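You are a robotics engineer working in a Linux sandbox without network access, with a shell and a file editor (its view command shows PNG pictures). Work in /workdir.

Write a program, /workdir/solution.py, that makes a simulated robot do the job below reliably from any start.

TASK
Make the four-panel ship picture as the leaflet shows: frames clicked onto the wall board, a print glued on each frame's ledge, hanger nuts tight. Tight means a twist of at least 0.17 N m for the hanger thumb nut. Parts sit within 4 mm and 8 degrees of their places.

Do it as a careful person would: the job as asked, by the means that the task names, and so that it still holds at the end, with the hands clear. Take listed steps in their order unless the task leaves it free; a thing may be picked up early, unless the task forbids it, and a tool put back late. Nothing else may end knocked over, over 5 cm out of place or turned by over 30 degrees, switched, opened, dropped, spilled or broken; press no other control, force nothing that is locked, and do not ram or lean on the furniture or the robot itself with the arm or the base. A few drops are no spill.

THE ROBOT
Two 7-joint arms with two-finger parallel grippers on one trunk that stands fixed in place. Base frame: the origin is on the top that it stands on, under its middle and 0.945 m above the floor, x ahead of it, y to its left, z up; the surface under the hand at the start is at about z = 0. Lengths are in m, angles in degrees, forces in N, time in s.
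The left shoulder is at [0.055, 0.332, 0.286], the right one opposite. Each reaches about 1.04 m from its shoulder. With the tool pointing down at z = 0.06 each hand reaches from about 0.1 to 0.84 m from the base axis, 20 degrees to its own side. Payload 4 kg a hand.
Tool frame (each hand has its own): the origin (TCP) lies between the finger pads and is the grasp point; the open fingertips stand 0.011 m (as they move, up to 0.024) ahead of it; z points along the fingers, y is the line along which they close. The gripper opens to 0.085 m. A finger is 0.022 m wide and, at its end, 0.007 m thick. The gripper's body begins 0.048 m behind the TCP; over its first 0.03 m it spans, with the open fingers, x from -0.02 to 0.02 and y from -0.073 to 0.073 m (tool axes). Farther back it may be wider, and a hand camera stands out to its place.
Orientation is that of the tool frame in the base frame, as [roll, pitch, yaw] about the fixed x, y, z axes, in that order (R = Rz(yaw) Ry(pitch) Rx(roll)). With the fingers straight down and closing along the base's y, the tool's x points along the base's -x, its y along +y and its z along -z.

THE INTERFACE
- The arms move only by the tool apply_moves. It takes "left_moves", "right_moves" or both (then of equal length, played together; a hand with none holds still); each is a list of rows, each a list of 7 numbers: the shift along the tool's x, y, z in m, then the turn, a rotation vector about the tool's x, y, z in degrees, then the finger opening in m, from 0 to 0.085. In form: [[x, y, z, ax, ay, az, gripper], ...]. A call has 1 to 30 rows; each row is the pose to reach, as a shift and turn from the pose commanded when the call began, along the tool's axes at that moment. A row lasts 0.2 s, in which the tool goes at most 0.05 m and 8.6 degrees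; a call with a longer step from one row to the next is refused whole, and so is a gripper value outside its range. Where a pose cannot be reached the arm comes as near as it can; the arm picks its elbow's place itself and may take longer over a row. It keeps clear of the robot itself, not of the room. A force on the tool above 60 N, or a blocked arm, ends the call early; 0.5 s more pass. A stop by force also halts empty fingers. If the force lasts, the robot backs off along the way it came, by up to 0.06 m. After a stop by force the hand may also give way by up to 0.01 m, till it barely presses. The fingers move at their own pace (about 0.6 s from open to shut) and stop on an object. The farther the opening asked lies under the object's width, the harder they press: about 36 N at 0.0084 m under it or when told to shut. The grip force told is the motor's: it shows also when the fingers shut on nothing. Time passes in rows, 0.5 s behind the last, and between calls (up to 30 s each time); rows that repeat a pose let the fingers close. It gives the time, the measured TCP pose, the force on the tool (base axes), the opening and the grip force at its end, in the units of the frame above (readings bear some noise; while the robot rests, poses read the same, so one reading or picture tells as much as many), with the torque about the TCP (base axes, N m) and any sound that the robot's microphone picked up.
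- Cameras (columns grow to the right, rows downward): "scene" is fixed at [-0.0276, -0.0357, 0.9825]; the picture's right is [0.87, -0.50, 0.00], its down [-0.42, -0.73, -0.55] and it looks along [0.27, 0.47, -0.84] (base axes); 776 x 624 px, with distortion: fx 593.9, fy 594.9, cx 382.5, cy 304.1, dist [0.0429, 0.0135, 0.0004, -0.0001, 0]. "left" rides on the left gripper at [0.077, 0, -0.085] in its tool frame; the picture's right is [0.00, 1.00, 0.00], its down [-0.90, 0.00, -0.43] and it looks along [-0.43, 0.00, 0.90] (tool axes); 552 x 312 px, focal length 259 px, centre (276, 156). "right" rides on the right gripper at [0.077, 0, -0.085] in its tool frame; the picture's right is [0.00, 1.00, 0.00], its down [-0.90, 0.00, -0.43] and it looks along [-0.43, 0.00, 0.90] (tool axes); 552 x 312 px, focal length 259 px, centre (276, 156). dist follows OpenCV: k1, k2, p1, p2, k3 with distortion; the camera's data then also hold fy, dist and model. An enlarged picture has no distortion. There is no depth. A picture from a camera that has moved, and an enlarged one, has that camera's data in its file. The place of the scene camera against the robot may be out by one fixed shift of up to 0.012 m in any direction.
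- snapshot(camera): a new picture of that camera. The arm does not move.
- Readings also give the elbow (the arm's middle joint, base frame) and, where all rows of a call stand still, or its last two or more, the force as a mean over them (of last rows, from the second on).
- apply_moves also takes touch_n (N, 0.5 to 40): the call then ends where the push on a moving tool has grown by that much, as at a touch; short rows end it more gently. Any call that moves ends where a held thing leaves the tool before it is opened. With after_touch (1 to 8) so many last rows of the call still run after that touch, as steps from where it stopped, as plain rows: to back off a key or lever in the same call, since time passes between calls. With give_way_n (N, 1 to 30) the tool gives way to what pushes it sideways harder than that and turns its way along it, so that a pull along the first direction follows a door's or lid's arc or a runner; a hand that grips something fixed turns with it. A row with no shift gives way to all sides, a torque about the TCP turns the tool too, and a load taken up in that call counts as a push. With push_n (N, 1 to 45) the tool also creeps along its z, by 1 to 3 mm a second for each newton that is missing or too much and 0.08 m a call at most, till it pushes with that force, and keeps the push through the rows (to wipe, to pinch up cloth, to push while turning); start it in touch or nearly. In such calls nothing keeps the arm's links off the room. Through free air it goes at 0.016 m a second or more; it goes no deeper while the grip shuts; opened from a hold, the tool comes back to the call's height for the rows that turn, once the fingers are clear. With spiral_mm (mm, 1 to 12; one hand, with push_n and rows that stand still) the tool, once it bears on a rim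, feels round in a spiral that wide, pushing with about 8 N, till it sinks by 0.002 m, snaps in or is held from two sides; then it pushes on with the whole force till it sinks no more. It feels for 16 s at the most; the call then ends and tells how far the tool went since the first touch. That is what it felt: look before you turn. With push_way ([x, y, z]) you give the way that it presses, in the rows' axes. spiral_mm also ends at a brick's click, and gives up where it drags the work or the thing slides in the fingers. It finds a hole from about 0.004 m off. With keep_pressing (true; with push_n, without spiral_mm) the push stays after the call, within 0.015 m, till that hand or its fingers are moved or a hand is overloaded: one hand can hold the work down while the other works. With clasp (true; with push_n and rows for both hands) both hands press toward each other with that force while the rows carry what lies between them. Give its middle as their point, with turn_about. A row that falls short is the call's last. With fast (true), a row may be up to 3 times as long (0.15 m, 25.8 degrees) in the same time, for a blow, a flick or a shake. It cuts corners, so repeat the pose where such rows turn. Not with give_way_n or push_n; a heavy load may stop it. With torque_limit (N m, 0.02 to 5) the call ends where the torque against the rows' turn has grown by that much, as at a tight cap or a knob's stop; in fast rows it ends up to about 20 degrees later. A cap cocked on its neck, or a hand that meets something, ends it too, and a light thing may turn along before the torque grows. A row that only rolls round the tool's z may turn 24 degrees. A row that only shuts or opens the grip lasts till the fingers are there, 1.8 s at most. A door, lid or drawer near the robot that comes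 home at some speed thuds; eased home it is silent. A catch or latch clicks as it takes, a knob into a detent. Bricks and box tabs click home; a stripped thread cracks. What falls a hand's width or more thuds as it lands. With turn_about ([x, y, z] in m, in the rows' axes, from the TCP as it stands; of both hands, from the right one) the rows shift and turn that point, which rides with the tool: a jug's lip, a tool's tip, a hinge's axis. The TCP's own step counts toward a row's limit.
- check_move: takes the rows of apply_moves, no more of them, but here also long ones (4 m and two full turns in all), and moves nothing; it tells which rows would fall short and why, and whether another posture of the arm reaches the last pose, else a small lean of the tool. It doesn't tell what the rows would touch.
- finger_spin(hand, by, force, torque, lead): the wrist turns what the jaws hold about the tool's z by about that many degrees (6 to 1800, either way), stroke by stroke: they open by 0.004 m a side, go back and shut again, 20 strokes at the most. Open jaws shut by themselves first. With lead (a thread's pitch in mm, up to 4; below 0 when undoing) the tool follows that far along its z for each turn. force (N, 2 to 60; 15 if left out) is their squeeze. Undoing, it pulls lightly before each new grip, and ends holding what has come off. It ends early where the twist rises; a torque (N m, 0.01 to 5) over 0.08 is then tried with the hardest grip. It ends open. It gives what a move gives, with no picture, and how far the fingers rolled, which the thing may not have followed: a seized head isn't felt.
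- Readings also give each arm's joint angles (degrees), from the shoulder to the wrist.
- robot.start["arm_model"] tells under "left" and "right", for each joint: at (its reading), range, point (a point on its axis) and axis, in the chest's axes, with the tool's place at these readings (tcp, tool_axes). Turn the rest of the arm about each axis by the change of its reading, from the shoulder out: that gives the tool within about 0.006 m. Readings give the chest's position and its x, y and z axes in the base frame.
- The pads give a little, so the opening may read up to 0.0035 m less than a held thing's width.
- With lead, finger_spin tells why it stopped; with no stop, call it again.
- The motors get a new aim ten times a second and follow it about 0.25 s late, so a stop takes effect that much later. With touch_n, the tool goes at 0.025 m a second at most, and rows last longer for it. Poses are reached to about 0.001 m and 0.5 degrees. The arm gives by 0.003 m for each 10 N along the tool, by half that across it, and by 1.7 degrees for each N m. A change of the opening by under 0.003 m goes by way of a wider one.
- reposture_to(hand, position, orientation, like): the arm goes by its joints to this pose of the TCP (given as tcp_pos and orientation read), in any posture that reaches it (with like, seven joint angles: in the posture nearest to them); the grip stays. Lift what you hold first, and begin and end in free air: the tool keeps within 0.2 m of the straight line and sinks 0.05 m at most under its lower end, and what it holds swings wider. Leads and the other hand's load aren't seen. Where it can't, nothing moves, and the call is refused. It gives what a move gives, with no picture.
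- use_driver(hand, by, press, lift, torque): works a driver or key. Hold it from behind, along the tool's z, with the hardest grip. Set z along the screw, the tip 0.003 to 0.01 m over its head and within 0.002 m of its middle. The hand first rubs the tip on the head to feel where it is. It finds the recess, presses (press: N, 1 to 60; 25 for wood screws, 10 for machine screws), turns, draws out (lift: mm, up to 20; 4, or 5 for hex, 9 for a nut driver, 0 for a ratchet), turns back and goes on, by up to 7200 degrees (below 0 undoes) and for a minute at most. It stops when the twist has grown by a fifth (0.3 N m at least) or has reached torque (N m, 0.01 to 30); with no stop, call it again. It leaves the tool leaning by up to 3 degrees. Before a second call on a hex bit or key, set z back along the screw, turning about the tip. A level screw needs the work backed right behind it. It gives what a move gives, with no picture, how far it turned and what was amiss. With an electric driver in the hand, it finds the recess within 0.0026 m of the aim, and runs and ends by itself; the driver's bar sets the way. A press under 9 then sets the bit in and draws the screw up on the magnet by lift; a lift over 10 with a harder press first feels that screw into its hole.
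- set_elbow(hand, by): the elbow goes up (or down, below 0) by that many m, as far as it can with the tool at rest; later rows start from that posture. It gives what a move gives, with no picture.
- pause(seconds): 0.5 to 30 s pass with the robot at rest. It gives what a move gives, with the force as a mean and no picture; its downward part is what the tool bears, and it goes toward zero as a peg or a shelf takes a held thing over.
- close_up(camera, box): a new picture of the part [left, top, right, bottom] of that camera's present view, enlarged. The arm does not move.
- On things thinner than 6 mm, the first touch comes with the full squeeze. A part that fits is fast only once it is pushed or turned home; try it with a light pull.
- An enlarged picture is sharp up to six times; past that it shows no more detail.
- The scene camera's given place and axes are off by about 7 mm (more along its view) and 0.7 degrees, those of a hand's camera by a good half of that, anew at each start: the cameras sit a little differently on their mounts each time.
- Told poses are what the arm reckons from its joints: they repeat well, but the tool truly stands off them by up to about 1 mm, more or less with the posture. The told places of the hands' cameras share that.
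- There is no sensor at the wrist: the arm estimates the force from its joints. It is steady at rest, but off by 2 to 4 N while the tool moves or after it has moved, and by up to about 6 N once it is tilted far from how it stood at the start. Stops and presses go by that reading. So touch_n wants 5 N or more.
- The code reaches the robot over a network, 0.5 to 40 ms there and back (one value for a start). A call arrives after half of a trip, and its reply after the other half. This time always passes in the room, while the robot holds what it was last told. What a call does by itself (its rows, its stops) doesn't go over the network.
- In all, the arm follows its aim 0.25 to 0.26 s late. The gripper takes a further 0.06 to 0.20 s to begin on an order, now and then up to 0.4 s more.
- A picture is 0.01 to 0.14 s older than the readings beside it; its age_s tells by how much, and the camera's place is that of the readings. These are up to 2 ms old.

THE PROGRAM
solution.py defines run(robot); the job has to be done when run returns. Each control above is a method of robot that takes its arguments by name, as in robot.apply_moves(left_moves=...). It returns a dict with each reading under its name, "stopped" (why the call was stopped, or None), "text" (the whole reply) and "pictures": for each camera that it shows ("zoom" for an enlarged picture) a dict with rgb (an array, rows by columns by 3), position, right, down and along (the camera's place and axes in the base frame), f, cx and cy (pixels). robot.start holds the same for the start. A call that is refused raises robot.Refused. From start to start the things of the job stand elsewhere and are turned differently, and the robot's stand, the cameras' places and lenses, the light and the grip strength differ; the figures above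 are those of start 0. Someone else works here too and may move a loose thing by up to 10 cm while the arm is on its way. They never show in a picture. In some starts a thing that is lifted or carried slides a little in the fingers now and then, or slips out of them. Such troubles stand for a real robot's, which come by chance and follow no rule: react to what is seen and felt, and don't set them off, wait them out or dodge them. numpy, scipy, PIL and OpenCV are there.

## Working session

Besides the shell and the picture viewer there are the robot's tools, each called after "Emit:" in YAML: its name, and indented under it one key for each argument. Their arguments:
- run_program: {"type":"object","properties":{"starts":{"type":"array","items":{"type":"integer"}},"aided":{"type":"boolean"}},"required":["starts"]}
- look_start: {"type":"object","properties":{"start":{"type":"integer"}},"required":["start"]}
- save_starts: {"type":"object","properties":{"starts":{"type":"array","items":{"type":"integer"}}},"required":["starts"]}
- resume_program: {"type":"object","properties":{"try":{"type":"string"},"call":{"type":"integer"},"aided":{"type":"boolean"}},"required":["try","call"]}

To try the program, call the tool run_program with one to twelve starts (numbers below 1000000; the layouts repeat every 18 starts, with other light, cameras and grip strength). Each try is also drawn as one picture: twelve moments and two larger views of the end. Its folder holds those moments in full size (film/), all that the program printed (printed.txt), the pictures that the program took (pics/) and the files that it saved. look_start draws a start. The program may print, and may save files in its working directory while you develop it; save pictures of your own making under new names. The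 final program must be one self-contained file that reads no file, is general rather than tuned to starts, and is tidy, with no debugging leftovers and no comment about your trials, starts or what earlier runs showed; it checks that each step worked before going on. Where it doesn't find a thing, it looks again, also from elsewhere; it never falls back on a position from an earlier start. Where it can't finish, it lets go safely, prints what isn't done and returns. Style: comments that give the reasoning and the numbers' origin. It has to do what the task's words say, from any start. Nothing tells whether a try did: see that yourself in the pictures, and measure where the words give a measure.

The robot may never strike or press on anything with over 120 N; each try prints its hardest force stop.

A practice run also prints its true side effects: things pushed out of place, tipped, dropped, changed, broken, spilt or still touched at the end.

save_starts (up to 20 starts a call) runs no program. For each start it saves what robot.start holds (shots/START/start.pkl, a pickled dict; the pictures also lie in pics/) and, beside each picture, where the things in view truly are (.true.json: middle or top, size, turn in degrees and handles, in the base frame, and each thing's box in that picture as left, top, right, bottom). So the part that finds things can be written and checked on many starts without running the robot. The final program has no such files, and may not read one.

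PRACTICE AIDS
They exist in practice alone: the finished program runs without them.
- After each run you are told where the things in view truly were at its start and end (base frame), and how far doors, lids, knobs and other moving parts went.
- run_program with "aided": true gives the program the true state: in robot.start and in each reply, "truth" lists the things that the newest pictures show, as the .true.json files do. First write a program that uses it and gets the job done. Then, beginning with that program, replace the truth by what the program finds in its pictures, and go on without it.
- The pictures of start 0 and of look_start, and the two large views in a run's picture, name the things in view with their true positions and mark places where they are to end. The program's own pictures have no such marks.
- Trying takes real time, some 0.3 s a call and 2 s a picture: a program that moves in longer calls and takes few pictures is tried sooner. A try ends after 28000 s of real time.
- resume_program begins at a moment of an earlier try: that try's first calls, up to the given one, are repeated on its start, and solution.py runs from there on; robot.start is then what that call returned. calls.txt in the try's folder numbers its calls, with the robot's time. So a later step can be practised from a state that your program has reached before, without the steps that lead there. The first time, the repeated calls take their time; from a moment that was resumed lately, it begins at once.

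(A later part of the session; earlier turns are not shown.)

```bash
cd /workdir; ls; wc -l src/*.py; cat src/70_job.py
```

```text
dev
final
pics
runs
shots
solution.py
src
src_bak_035
src_bak_037
src_bak_038
src_bak_040
src_bak_041
src_bak_042
src_bak_046
start0
v
   100 src/10_head.py
   188 src/15_parts.py
   189 src/20_kin.py
   256 src/30_arm.py
   307 src/40_vision.py
   310 src/50_scout.py
   238 src/60_move.py
   612 src/70_job.py
  2200 total


# ---------------------------------------------------------------- the job

TRIES = 10  # for each step
# How a part goes on the board: its y there, the height of its middle and its choice of turns; the height of what
# then lies under the fingers; from how far above the part is pushed home, and how hard; after how many offers the
# hand feels round for the place; how far off the part may look in the end.
Seat = namedtuple("Seat", "y height turns floor clear force patience slack")
SEATS = {
    # The clips give way at about 10 N.
    FRAME: Seat(SLOT_Y, 0.025, (0, 180), 0.014, 0.012, 18, 0, 0),
    # The fingers come down on the frame's rim; from there the print sinks to the ledge.
    PRINT: Seat(SLOT_Y, 0.0338, (0,), 0.036, 0.008, 6, np.inf, 0.008),
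    # The middle hole, 4 mm off the hanger's middle, goes over the stud, the small one over the pin.
    # Dragged over the stud's tip, the thin plate may roll in the fingers.
    HANGER: Seat(STUD_Y + 0.004, 0.016, (0,), 0.014, 0.022, 6, 5, 0.0045),
    # The nut slides over the stud's tip till it meets the thread, 6 mm above the hanger.
    NUT: Seat(STUD_Y, 0.031, range(0, 360, 30), 0.018, 0.012, 6, 0, 0.0045),
}
# Where a part does not go home, it is offered again this far off: its chamfers catch within 1.5 mm.
NUDGES = 0.0014 * np.array([[0, 0], [0, 1], [0, -1], [1, 0], [-1, 0], [0, 0]])
# The bottle is taken by its side, and glue comes out with the nozzle down; a second hand takes it by the foot.
FOOT_GRIP = Grip(0.038, 0.06, 0.0325, shift(z=-0.0505) @ turn("z", (90, -90)), np.zeros(2), True)
SIDE_GRIP = GRIPS[BOTTLE][0]._replace(poses=SIDE[None])
NOZZLE = 0.113  # ahead of the TCP in the foot grip
DABS = list(itertools.product((-0.0265, 0.0265), (-0.045, 0, 0.045)))  # on a frame's long ledges
OPEN_TIME = 265  # s: the glue skins over in just under five minutes, and then holds nothing
LAYING_TIME = 50  # s: to fetch a print and let it go over its frame
NUT_TURNS = 6  # the thread's pitch is 1 mm


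def on_board(x, y, height):
    """Pose in the board's frame; height counts from the bench."""
    return shift(x, y, height - BOARD.size[2] / 2)


def into(frame, lies):
    """The level move that takes a print from where it lies to the middle of a frame."""
    yaw = yaw_of(lies) + wrap(yaw_of(frame) - yaw_of(lies), 180)
    return flat(*frame[:2, 3], 0, yaw) @ inverse(flat(*lies[:2, 3], 0, yaw_of(lies)))


def framed(slots):
    """The board with frames on it: they hide much of it, but their edges serve as well."""
    frames = [(rectangle(0.073, 0.148, x, SLOT_Y), 0.0345, 0.014) for x in slots]
    rims = [(rectangle(0.061, 0.136, x, SLOT_Y)[::-1], 0.036, None) for x in slots]
    return Kind(BOARD.name, BOARD.size, 360, wooden, BOARD.loops + frames, rims, faintest=0.025, blur=0.01)


class Job(Mover):
    def __init__(self, robot):
        super().__init__(robot)
        self.scene = robot.start["pictures"]["scene"]
        self.board = None
        self.coats = {x: [] for x in SLOTS}  # the times when each frame was given glue
        self.parts = {}  # (kind, x on the board): the part fitted there

    def steps(self):
        """(what, how, ...) in the leaflet's order."""
        steps = [("look the bench over", self.survey)]
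        steps += [("click on frame %d" % (i + 1), self.mount, FRAME, x) for i, x in enumerate(SLOTS)]
        for name, x in zip(PRINTS, SLOTS):
            steps += [("glue on the " + name, self.mount, PRINT, x, name), ("press the " + name, self.press_print, x)]
        steps += [("put on hanger %d" % (i + 1), self.mount, HANGER, x) for i, x in enumerate(STUDS)]
        for i, x in enumerate(STUDS):
            steps += [("put on nut %d" % (i + 1), self.mount, NUT, x), ("tighten nut %d" % (i + 1), self.tighten, x)]
        return steps

    def attempt(self, what, how, *args):
        barred = None
        for tried in range(TRIES):
            try:
                if tried:
                    self.recover()
                if barred is not None and not self.move_bottle_away():
                    self.draw_out(barred)
                how(*args)
                return True
            except Exception as trouble:  # also a refused call, or a fit that finds nothing to work on
                print("%s: %s" % (what, trouble))
                barred = trouble.thing if isinstance(trouble, OutOfReach) else None
        return False

    def recover(self):
        """Empties both hands and takes them up from the work."""
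        for arm in self.arms:
            arm.line(rest=3)
            # Fingers that have lost their load shut on nothing or, down at the work, maybe on a stud.
            low = arm.pose[2, 3] < 0.09
            if arm.held is not None and arm.opening < max(arm.order + 0.002, low * (arm.hold.width - 0.004)):
                thing, arm.held = arm.held, None
                thing.pose, thing.doubtful = arm.pose @ thing.pose, True
                thing.pose = flat(*thing.pose[:2, 3], thing.size[2] / 2, yaw_of(thing.pose))
                self.room.things.append(thing)
            if arm.held is None and arm.squeeze > 3:
                arm.grip(min(arm.opening + 0.01, OPEN))
            if arm.held is None and low:
                arm.back_off()
        for arm in self.arms:
            if arm.held is not None and arm.held.kind is BOTTLE:
                self.stand_bottle(arm)
            elif arm.held is not None:
                self.put_aside(arm)

    def survey(self):
        self.scout.survey(self.scene)
        self.board = next(thing for thing in self.room.things if thing.kind is BOARD)

    # ------------------------------------------------------------ putting parts on the board

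    def see_board(self):
        """Measures the board anew, with an empty hand: each click and each turn shifts it a little."""
        board = self.board
        arm, _ = self.scout.look(board.pose[:3, 3], 0.36)
        view = arm.picture(board.kind, board.pose)
        over = self.room.over(board, board.pose)
        _, pose, share, _ = best_of(view.locate(board, board.pose, reach, SLIDING, over) for reach in (0.003, 0.008))
        if share > CLEAR and board not in self.scout.lost:
            board.pose = pose
        elif not self.scout.seek(board):
            raise Trouble("the wall board is not to be seen")
        for part, place in self.fitted.items():
            part.pose = board.pose @ place

    def board_from(self, arm):
        """The board's pose as it shows from close by, which shares the arm's error.

        The hand's load hides much, so what is known of the board's place counts a good deal.
        """
        board, over = self.board, self.room.over(self.board, self.board.pose)
        _, pose, share, _ = arm.picture().locate(board, board.pose, 0.001, SLIDING / 10, over)
        return pose if share > CLEAR else board.pose

    def board_by_mark(self, arm, kind, x):
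        """The board's pose going by the very thing that a part is to go on, at x along it.

        That thing has its own play. The hand is still empty, and stands where it will bring the part: there
        camera and arm err alike for both.
        """
        stud = Thing(STUD, self.board.pose @ on_board(x, STUD_Y, BOARD.size[2] + STUD.size[2] / 2))
        mark = {FRAME: self.board, PRINT: self.parts.get((FRAME, x)),
                HANGER: stud, NUT: self.parts.get((HANGER, x))}[kind]
        # A frame's many edges only tell its right fit from a shifted one if the camera's error is allowed for.
        freedom, over = RESTING if kind is PRINT else SLIDING, self.room.over(mark, mark.pose)
        view = arm.picture(mark.kind, mark.pose)
        _, pose, share, _ = view.locate(mark, mark.pose, 0.005 if kind is FRAME else 0.008, freedom, over)
        pose = flat(*pose[:2, 3], mark.pose[2, 3], yaw_of(pose)) if share > 0.45 else mark.pose
        return pose @ inverse(mark.pose) @ self.board.pose

    def see_load(self, arm, whole=False):
        """Measures how the held part sits; gives the view. Height and lean only count if it has clearly slid."""
        arm.check_load()
        part = arm.held
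        view = arm.picture() if whole else arm.picture(part.kind, arm.pose @ part.pose)
        view.load, guess = [], view.tool @ part.pose
        pads = part.pose[[0, 2, 1], :3]  # it slides in the plane of the pads
        near = view.locate(part, guess, 0.003, plane=pads)
        far = view.locate(part, guess, min(0.015, part.kind.radius / 3), plane=pads)
        far = view.locate(part, far.pose, 0.003, plane=pads)
        matches, pose, share, _ = near if near.merit > 0.88 * far.merit else far
        if share < SURE:
            raise Trouble("the %s does not show in the fingers" % part.name)
        change = inverse(guess) @ pose
        lean, sunk = rotvec_of(change) @ pads[2], change[2, 3]
        lean *= abs(np.radians(lean)) * part.kind.radius > 0.0025
        sunk *= abs(sunk) * part.kind.radius > 0.1 * 0.00125  # 0.1 from the camera, its outline then seems 1.25 mm off
        pose = guess @ nudge(np.r_[change[:2, 3], sunk, lean * pads[2]])
        part.pose = inverse(view.tool) @ adjust(matches, pose, SLIDING)
        return view

    def offer(self, part, places):
        """Brings a part to one of its places on the board and pushes it down there; gives the arm."""
        seat = SEATS[part.kind]
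        plan = self.make_ready(part, self.board.pose @ places)
        costs, joints = self.landings(plan.arm, part, plan.grip, plan.pose, self.board.pose @ places)
        arm, place, hover = plan.arm, places[costs.argmin()], joints[costs.argmin()]
        arm.other.park()
        arm.grip(plan.grip.wide)
        arm.travel(hover)
        board = self.board_by_mark(arm, part.kind, place[0, 3])
        self.pick(part, plan).travel(hover)

        def home():
            """A frame is heard to click. Any other part that is caught stands 4 mm high or more."""
            arm.check_load()
            return "snap" in arm.text if part.kind is FRAME else arm.pose[2, 3] - tool[2, 3] < 0.0028

        for offers, nudge_by in enumerate(NUDGES):
            self.see_load(arm)
            tool = shift(*nudge_by) @ board @ place @ inverse(part.pose)
            tool[2, 3] += max(seat.floor - fingertips(tool, arm.hold.width)[:, 2].min(), 0)
            arm.creep(shift(z=seat.clear) @ tool)
            arm.check_load()
            if part.kind is not PRINT:
                arm.true_up(shift(z=seat.clear) @ tool)
            arm.creep(shift(z=-seat.clear - 0.006) @ arm.aim, seat.force, GENTLE)
            if not home() and part.kind is not PRINT:  # straight at first: what has caught would drag the board round
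                arm.press(seat.force + 2, rest=5)
            if not home() and offers >= seat.patience:
                arm.press(seat.force + 2, rest=5, spiral_mm=3)
            if home():
                if part.kind is PRINT:
                    self.centre(arm, tool, board @ on_board(place[0, 3], SLOT_Y, SEATS[FRAME].height))
                return arm
            arm.line(LIFT @ tool)
        raise Trouble("the %s does not go home" % part.name)

    def centre(self, arm, tool, frame):
        """Sets the fingers down on the frame's rim anew till their print is over the middle of its opening.

        The glue holds at once, and the arm's friction alone can use up the print's 1.5 mm of room.
        Here one picture shows both print and frame, so the camera's own error drops out.
        """
        part = arm.held
        for _ in range(4):
            view = self.see_load(arm, True)
            held = view.tool @ part.pose
            seen = Thing(PRINT, view.locate(part, held, 0.001).pose)
            error = seen.pose @ inverse(held)
            _, pose, share, _ = view.locate(Thing(MOUNTED_FRAME, frame), error @ frame, 0.002, SLIDING, [seen])
            move = into(inverse(error) @ pose if share > SURE else frame, held)
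            if gap(move @ held, held) + PRINT.radius * abs(np.radians(yaw_of(move))) < 0.0007:
                break
            tool = move @ tool
            arm.line(shift(z=0.006) @ tool)
            arm.creep(shift(z=-0.006) @ tool, 6, GENTLE)

    def sits(self, part, place):
        """Whether the part was seen in that place. It may be lower, as a nut is once it has been turned."""
        miss = inverse(self.board.pose @ place) @ part.pose
        return (norm([*miss[:2, 3], max(miss[2, 3], 0)]) < SEATS[part.kind].slack and tilt_of(miss) < 10
                and (part.kind is NUT or abs(yaw_of(miss)) < 8))

    def count_in(self, part, place):
        self.fitted[part], self.parts[part.kind, place[0, 3]] = place, part
        part.pose = self.board.pose @ place
        if part.kind is FRAME:
            part.kind = MOUNTED_FRAME
            self.board.kind = framed([x for kind, x in self.parts if kind is FRAME])

    def mount(self, kind, x, name=None):
        """Puts a part on the board, at x along it, and looks whether it stays there when it is let go."""
        if (kind, x) in self.parts:
            return
        places = on_board(x, SEATS[kind].y, SEATS[kind].height) @ turn("z", SEATS[kind].turns)
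        if kind is PRINT:
            self.standing_bottle(np.inf)
        self.see_board()
        part = self.choose(kind, self.board.pose @ places[0], name)
        if part.kind is PRINT_BACK or kind is NUT and tilt_of(part.pose) > 55:
            self.tip_over(part)
            raise Trouble("the %s had to be turned over" % part.name)
        if not self.sits(part, places[0]):
            if kind is PRINT and self.glue_age(x) > OPEN_TIME - LAYING_TIME:
                self.make_ready(part, self.board.pose @ places)
                self.glue(SLOTS[SLOTS >= x][:2])  # two at a time, as in the leaflet: glue for four would dry
            arm = self.offer(part, places)
            if kind is PRINT and self.glue_age(x) > OPEN_TIME:
                raise Trouble("the glue has dried")
            # Upside down, a nut looks much the same; but with no collar under it, it sinks 4 mm lower.
            if kind is NUT and (arm.pose @ part.pose)[2, 3] < SEATS[NUT].height - 0.003:
                arm.lift()
                self.put_aside(arm)
                part.pose = part.pose @ DOWN
                self.tip_over(part)
                raise Trouble("the nut was upside down")
            self.release(arm, arm.hold.width + 0.005)  # between two frames there is no room for more
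            if kind is FRAME:  # its click has told that it sits
                self.count_in(part, places[0])
                arm.back_off()
                return
            arm.back_off()
            part.pose = self.board.pose @ places[0]
< truncated lines 302-355 >
...2, 3], part.top - part.size[2] / 2, yaw_of(part.pose)) @ grip.poses, []
        for arm in self.arms:
            costs, joints = arm.postures(np.stack([LIFT @ tools, tools, way @ tools], 1), opening,
                                         skip=[part, self.board, *self.fitted, arm.other])
            costs += grip.costs + arm.other.cost_of_parking
            plans.append(Plan(costs.min(), arm, grip, tools[costs.argmin()], joints[costs.argmin()]))
        cost, arm, _, tool, joints = min(plans, key=lambda plan: plan.cost)
        if not np.isfinite(cost):
            raise OutOfReach(part)
        arm.other.park()
        arm.travel(joints)
        arm.line(shift(z=0.012) @ tool, opening)
        arm.creep(shift(z=-0.006) @ tool, 6, GENTLE)
        return arm, arm.pose[2, 3] - tool[2, 3]

    def height(self, part, opening, y=0.0):
        arm, high = self.feel(part, opening, y)
        arm.lift()
        return high

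    def press_print(self, x):
        """Presses both ends of a print onto its glue. An end that is caught on the rim feels 3 to 5 mm high."""
        part, ends = self.parts[PRINT, x], np.array([-0.038, 0.038])
        for tried in range(3):
            highs = [self.height(part, 0.036, y) for y in ends]
            if max(highs) < 0.002:
                break
            move = self.misfit(part, self.parts[FRAME, x])
            if tried < 2:
                self.ease_in(part, move, np.sign(ends[np.argmax(highs)]))
                continue
            off = np.hypot(gap(move @ part.pose, part.pose), np.mean(highs))
            if off > 0.004:  # what the task allows
                raise Trouble("the %s lies %.1f mm off its place" % (part.name, 1000 * off))
            print("The %s has stuck with one end raised, %.1f mm off its place." % (part.name, 1000 * off))
        for y in ends[::-1]:
            arm, _ = self.feel(part, 0.036, y)
            arm.press(10, rest=5)
            arm.lift()

    def misfit(self, part, frame):
        """The level move that takes a print to the middle of its frame; sight has that to 2 mm."""
        self.see_board()
        arm, _ = self.scout.look(part.pose[:3, 3], 0.2)
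        view = arm.picture(frame.kind, frame.pose)
        lies = view.locate(part, part.pose, 0.005).pose
        middle = view.locate(frame, frame.pose, 0.003, SLIDING, [Thing(PRINT, lies @ shift(z=0.002))]).pose
        return into(middle, lies)

    def ease_in(self, part, move, end):
        """Draws a print by its raised end to the middle of its frame, then to and fro till it drops in.

        It has 1.5 mm of room all round, and the arm swallows about 2 mm of each stroke.
        """
        arm, _ = self.feel(part, 0.036, end * 0.055)
        arm.press(8, rest=3)
        centred = move @ arm.aim
        for along in (-end * part.pose[:3, 1], part.pose[:3, 0]):
            for stroke in (0.004, -0.004, 0):
                arm.press(8, shift(0, 0, arm.aim[2, 3] - centred[2, 3]) @ shift(*stroke * along) @ centred)
        arm.lift()

    def turning_plan(self, nut):
        """How the nut is best turned, in strokes as long as wrist and room allow; and their length."""
        grip, plans = NUT_GRIP, []
        for arm, stroke in itertools.product(self.arms, (150, 120, 90, 60)):
            tools = nut.pose @ turn("z", np.arange(0, -stroke - 1, -15)) @ grip.poses[:, None]
            costs, joints = arm.postures(np.concatenate([LIFT @ tools[:, :1], tools], 1), grip.wide,
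                                         skip=[self.board, *self.fitted, arm.other])
            costs += grip.costs + arm.other.cost_of_parking + 2000 / stroke
            plans.append((Plan(costs.min(), arm, grip, grip.poses[costs.argmin()], joints[costs.argmin()]), stroke))
        return min(plans, key=lambda plan: plan[0].cost)

    def tighten(self, x):
        """Runs the nut down, then turns on with the hardest grip till the pads slip on it.

        The arm's reading of the twist errs by more than the 0.17 N m that is asked for, but slipping can be
        felt: the nut's corners then force the fingers open by up to 1.8 mm. That takes 0.3 N m or more.
        """
        self.mount(NUT, x)
        self.see_board()
        nut = self.parts[NUT, x]
        seat = nut.pose
        if not (self.scout.inspect(nut) and self.sits(nut, self.fitted[nut])):
            nut.doubtful = True
            del self.parts[NUT, x], self.fitted[nut]
            raise Trouble("the nut is not on its stud")
        nut.pose = flat(*nut.pose[:2, 3], 0.018 + NUT.size[2] / 2, yaw_of(seat))  # where it ends, on the hanger
        (cost, arm, grip, pose, joints), stroke = self.turning_plan(nut)
        if not np.isfinite(cost):
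            raise OutOfReach(nut)
        arm.other.park()
        arm.grip(grip.wide)
        arm.travel(joints)
        if arm.creep(nut.pose @ pose) > 0.002:
            raise Trouble("the fingers met something by the nut")

        def sweep(angles):
            """Clockwise about the stud, and down with its pitch. Gives the fingers' opening at the end."""
            if arm.through([nut.pose @ flat(0, 0, -angle / 360000, -angle) @ pose for angle in angles]):
                raise Trouble("the hand was stopped by the nut")
            return arm.opening

        angles, slipped = np.linspace(0, stroke, stroke // 8 + 2), False
        for turned in np.arange(0, NUT_TURNS + 3, stroke / 360):
            nearly_down = turned + stroke / 360 > NUT_TURNS - 0.3
            arm.grip(grip.shut if nearly_down else grip.width - 0.006)
            if not arm.holds(grip):
                raise Trouble("the nut is not between the fingers")
            least = arm.opening
            for steps in angles[1:, None] if nearly_down else [angles[1:]]:
                least = min(least, sweep(steps))
                slipped = nearly_down and arm.opening > least + 0.0007  # two steps of the reading
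                if slipped:
                    break
            arm.grip(grip.wide)
            if slipped:
                break
            sweep(angles[-2::-1])
        else:
            raise Trouble("the nut does not get tight")
        arm.lift()
        high = self.height(nut, 0.01)
        if high > 0.002:
            raise Trouble("the nut is stuck %.1f mm over the hanger" % (1000 * high))

    # ------------------------------------------------------------ gluing

    def hand_over(self, giver, grip):
        """The other hand takes the bottle in that grip, in free air between the arms; the nozzle points sideways."""
        bottle, taker, far = giver.held, giver.other, shift(z=-0.13)
        outward = np.sign((taker if grip is SIDE_GRIP else giver).chain.foot[1])
        meetings = np.array([shift(x, y, z) @ turn("z", outward * bearing) @ turn("y", dip) @ turn("z", roll)
                             for x, y, z, bearing, dip, roll in itertools.product(
                                 (0.3, 0.38), (-0.05, 0.05), (0.25, 0.35), (60, 90, 120), (90, 115), (140, 180, 220))])
        tools = meetings @ inverse(bottle.pose)
        costs, giving = giver.postures(np.stack([tools, tools @ far], 1), grip.wide, skip=[taker])
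        plans = []
        for pose in grip.poses:
            tools = meetings @ pose
            more, taking = taker.postures(np.stack([tools @ far, tools], 1), grip.wide, skip=[giver])
            best = (costs + more).argmin()
            plans.append((costs[best] + more[best], pose, giving[best], taking[best]))
        cost, pose, giving, taking = min(plans, key=lambda plan: plan[0])
        if not np.isfinite(cost):
            raise Trouble("the hands find no place to meet")
        giver.travel(giving)
        taker.grip(grip.wide)
        taker.travel(taking)
        taker.line(giver.pose @ bottle.pose @ pose @ shift(z=-0.05))
        if taker.creep(giver.pose @ bottle.pose @ pose, 8) < 0.003:
            taker.grip(grip.shut)
        if not taker.holds(grip):
            taker.grip(grip.wide)
            taker.line(taker.aim @ far)
            taker.park()
            raise Trouble("the %s hand did not get the bottle" % taker.side)
        if taker.squeeze < 18:  # grips differ in strength; in a weak one each slanting touch turns the bottle
            taker.grip(max(taker.opening - (taker.opening - grip.shut) * 22 / taker.squeeze, 0))
        taker.held, taker.hold, bottle.pose, giver.held = bottle, grip, inverse(pose), None
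        giver.grip(giver.hold.wide)
        giver.line(giver.aim @ far)
        giver.park()

    def glue_age(self, x):
        return max(arm.time for arm in self.arms) - max(self.coats[x], default=-np.inf)

    def dab_spots(self, x):
        """In the board's frame. A new coat goes between the dabs of a dried one."""
        aside = (0, 0.014, -0.014)[len(self.coats[x]) % 3]
        return [on_board(x + u, SLOT_Y + v + aside, 0.031) for u, v in DABS]

    def nozzle_plan(self, arm, x):
        """How the arm best holds the nozzle to a frame's ledges: pose is that of the tool at the frame's middle.

        The fingers centre the bottle along the line that they close along, so that should cross the ledge.
        """
        choices = list(itertools.product(range(0, 360, 45), (0, 15, -15, 30, -30)))
        poses = np.array([turn("z", b) @ turn("y", tilt) @ shift(z=NOZZLE) @ DOWN for b, tilt in choices])
        points = [on_board(x, SLOT_Y, 0.09), *self.dab_spots(x)]
        costs, joints = arm.postures(self.board.pose @ points @ poses[:, None], FOOT_GRIP.width, skip=[arm.other])
        costs += [10 * abs(np.cos(np.radians(b))) + 2 * TILT_COST * tilt ** 2 for b, tilt in choices]
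        return Plan(costs.min(), arm, FOOT_GRIP, poses[costs.argmin()], joints[costs.argmin()])

    def glue(self, slots):
        """Dabs the ledges of those frames, and stands the bottle back."""
        bottle = self.standing_bottle()
        plans = [self.plan(bottle, bottle.pose, [bottle.pose], arms=[arm.other]) for arm in self.arms]
        costs = [plan.cost + sum(self.nozzle_plan(arm, x).cost for x in slots) for arm, plan in zip(self.arms, plans)]
        if not np.isfinite(min(costs)):
            raise Trouble("the glue cannot be brought to the frames")
        arm, plan = self.arms[np.argmin(costs)], plans[np.argmin(costs)]
        bottle.pose = bottle.pose @ plan.pose @ inverse(SIDE)  # it is round: count its turn from the grip
        self.hand_over(self.pick(bottle, plan._replace(pose=SIDE)), FOOT_GRIP)
        for x in slots:
            self.dab(arm, x)
        self.stand_bottle(arm)
        self.standing_bottle()
        self.see_board()

    def dab(self, arm, x):
        """The nozzle leaves a dab wherever it touches; each touch also tells how far it stands out."""
        plan = self.nozzle_plan(arm, x)
        arm.travel(plan.joints)
        board, begun = self.board_from(arm), arm.time
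        tools = [board @ spot @ plan.pose for spot in self.dab_spots(x)]
        tools.sort(key=lambda tool: -tool[:3, 3] @ tool[:3, 0])  # toward the camera's side first
        out, clear = 0.0, 0.02
        for tool in tools:
            arm.line(tool @ shift(z=-clear - out))
            if not arm.creep(tool @ shift(z=0.009 - out), 5, GENTLE):  # no farther: the board lies 17 mm lower
                raise Trouble("the nozzle missed the ledge")
            out, clear = max((inverse(arm.pose) @ tool)[2, 3], -0.007), 0.012
            arm.line(tool @ shift(z=-clear - out))
        arm.line(LIFT @ (tools[-1] + tools[-2]) / 2)
        frame = board @ on_board(x, SLOT_Y, 0.025)
        if arm.picture(FRAME, frame).dabs(frame) < 2:  # the bottle hides the others
            raise Trouble("no glue shows on the ledge")
        self.coats[x].append(begun)

    def bottle_places(self, bottle):
        """Where it belongs, in all its turns. Until it is first taken up, that is where it is."""
        home = self.origins.get(BOTTLE, bottle.pose)
        return flat(*home[:2, 3], BOTTLE.size[2] / 2, yaw_of(home)) @ SPINS

    def stand_bottle(self, arm):
        if arm.hold is FOOT_GRIP:
            self.hand_over(arm, SIDE_GRIP)
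            arm = arm.other
        bottle, places = arm.held, self.bottle_places(arm.held)
        as_it_was = np.isfinite(self.landings(arm, bottle, arm.hold, inverse(bottle.pose), places[:1])[0][0])
        self.set_down(arm, places[:1] if as_it_was else places)
        bottle.doubtful = True

    def standing_bottle(self, within=0.03):
        """The bottle. If it has fallen over or is not so near to its place, it is first stood up there."""
        for _ in range(3):
            bottle = self.choose(BOTTLE, self.board.pose)
            places = self.bottle_places(bottle)
            if tilt_of(bottle.pose) < 15 and gap(bottle.pose, places[0]) < within:
                return bottle
            plan = self.plan(bottle, bottle.pose, places, False)
            if np.isfinite(plan.cost):
                self.stand_bottle(self.pick(bottle, plan))
                continue
            # No grip serves for that as it lies: it is first laid where a print would have room.
            places = np.concatenate(self.spots(Thing(PRINT, bottle.pose), places[0])[:3]) @ shift(z=0.0165)
            places = np.concatenate([places @ turn("x", side) @ spin for side in (90, -90) for spin in SPINS])
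            self.set_down(self.pick(bottle, self.plan(bottle, bottle.pose, places, False)), places)
            bottle.doubtful = True
        raise Trouble("the bottle does not stay in its place")

    def move_bottle_away(self):
        """The bottle alone is tall enough to bar a hand's way. Tells whether it could go farther from the work."""
        bottle = self.choose(BOTTLE, self.board.pose)
        work = [thing for thing in self.room.things if thing.kind in SEATS or thing is self.board]

        def aloofness(place):
            return min(0.15, *(to_box(place[:3, 3], thing.pose, thing.size) for thing in work))

        for place in sorted((spot[0] for spot in self.spots(bottle, bottle.pose)), key=lambda p: -aloofness(p)):
            plan = self.plan(bottle, bottle.pose, place @ SPINS)
            if np.isfinite(plan.cost) and aloofness(place) > aloofness(bottle.pose) + 0.02:
                self.set_down(self.pick(bottle, plan), place @ SPINS)
                bottle.doubtful = True
                return True
        return False

    def return_bottle(self):
        self.recover()
        if BOTTLE in self.origins:
            self.standing_bottle()

    def clear_hands(self):
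        self.recover()
        for arm in self.arms:
            arm.park()


def run(robot):
    job = Job(robot)
    undone = list(itertools.dropwhile(lambda step: job.attempt(*step), job.steps()))
    tidying = [("leave the glue in its place", job.return_bottle), ("clear the hands", job.clear_hands)]
    undone += [step for step in tidying if not job.attempt(*step)]
    print("Not done: " + "; ".join(step[0] for step in undone) if undone else "The ship picture is finished.")
```

```bash
cd /workdir; cat dev/kk.py; cat dev/k.py; cat dev/x47.py; cat dev/mk.sh
```

```text
# kk.py name run:n run:n ... : views (gamma) with true pose drawn; suffix p = plain
import sys; A=sys.argv[1:]; sys.argv=['','035']
exec(open('/workdir/dev/k.py').read().split("if __name__")[0])
for a in A[1:]:
    r,n=a.split(':'); v=view(glob.glob('/workdir/runs/%s*'%r)[0],int(n.strip('pg'))); v.rgb=255*(v.rgb/255)**.6; sc=760/v.rgb.shape[1]
    if 'p' in n: ims.append(cv2.resize(v.rgb,None,fx=sc,fy=sc,interpolation=cv2.INTER_CUBIC)); continue
    c=[u for u in v.k['truth'] if A[0] in u['name']]; p=v.k['pose'] if v.k['pose'] is not None else v.tool
    u=min(c,key=lambda u:norm(u['centre']-p[:3,3])); kind=KIND[u['name']]; P=p if 'g' in n else tpose(u)
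    if kind is BOARD: P[2,3]=.007
    ims.append(draw(v,kind,P,sc=sc))
show(ims,cols=2)
# k.py run n n n : show logged views with the kind's model drawn where it was expected
exec(open('/workdir/dev/data.py').read())
d=glob.glob('/workdir/runs/%s*'%sys.argv[1])[0]; ims=[]
NAMES={k.name:k for k in(BOARD,FRAME,PRINT,HANGER,NUT,BOTTLE)}
def view(d,n):
    k=loadk('%s/k%04d_v.pkl'%(d,n)); a=FA(None); a.mount=k['mount']; a.tint=k['tint']; a.opening=k['opening']; a.held=None; v=View(k['pic'],a); v.k=k; return v
if __name__=='__main__':
    for n in sys.argv[2:]:
        v=view(d,int(n.strip('p'))); ims.append(draw(v,NAMES[v.k['kind']],v.k['pose'],sc=700/v.rgb.shape[1]) if v.k['kind'] and 'p' not in n else cv2.resize(v.rgb,None,fx=700/v.rgb.shape[1],fy=700/v.rgb.shape[1],interpolation=cv2.INTER_CUBIC))
    show(ims,cols=2)

_cwd=os.getcwd(); _S=int(_cwd.split('start')[-1]) if 'start' in _cwd else -1
_into=into
def into(frame,lies):
    m=_into(frame,lies); log('    ~INTO',sys._getframe(1).f_code.co_name,np.round((inverse(level(lies))@m@level(lies))[:2,3]*1e3,2),round(yaw_of(m),2)); return m
def flip(job,p,lean,falls,at=None,bs=range(0,360,30)):
    sp=job.spots(Thing(HANGER,p.pose),job.board.pose)[0][0] if at is None else shift(*at); h=lambda a: .0125*np.sin(np.radians(a))+.007*abs(np.cos(np.radians(a)))
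    T,F=(np.array([shift(*sp[:2,3],h(l))@turn('z',a)@turn('x',l)@turn('z',r) for a in bs for r in range(0,360,30)]) for l in(lean,falls))
    p.pose=F[job.set_down(job.pick(p,job.plan(p,p.pose,T,False)),T)]; job.scout.close_view(p,[]); tr(job.arms[0].robot,'thumb')
    log('    ~EXPERIMENT flipped',lean); q=p.pose; job.scout.inspect(p)
if _S in(57,74):
    MAXPRINT=12; SKIP=set(range(1,13))|{14,17,18}; MAXCALLS=460
    def HOOK(job,i):
        if i==15:
            p=job.choose(NUT,job.board.pose)
            for t in list(job.room.things):
                if t.kind is NUT and t is not p: t.name='nut'; t.kind=STUD
            try:
                flip(job,p,84,90)
                if _S==74: flip(job,p,90,90,(.069,.067),(4,184))
                for lean in(150,140,130)*(_S==57):
                    try: flip(job,p,lean,180); break
                    except OutOfReach: log('    ~EXPERIMENT no plan',lean)
            except Exception as e: log('    ~EXPERIMENT failed',e); job.recover()
            p.pose=flat(*p.pose[:2,3],.007,0); p.doubtful=True
else:
    SKIP=set(range(13,19)); Job.glue_age=lambda s,x:0; MAXCALLS=460
    def _pp(self,x): [self.height(self.parts[PRINT,x],.036,y) for y in(-.038,.038)]
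    Job.press_print=_pp
    _bbm=Job.board_by_mark
    def _b(self,arm,kind,x):
        p=_bbm(self,arm,kind,x)
        if kind is PRINT and _S in(217,222,227):
            e=np.random.default_rng(_S+list(SLOTS).index(x)).uniform(-1,1,3)*[.0012,.0018,.8]
            log('    ~EXPERIMENT offset',e); c=shift(x,SLOT_Y); p=p@c@flat(e[0],e[1],0,e[2])@inverse(c)
        return p
    Job.board_by_mark=_b
#!/bin/bash
# mk.sh [experiment.py] : program + debugging + experiment -> solution.py
cd /workdir; cat src/[0-9]*.py dev/dbg.py dev/dbg2.py "$@" > solution.py; python3 -c "import ast;ast.parse(open('solution.py').read())"
```

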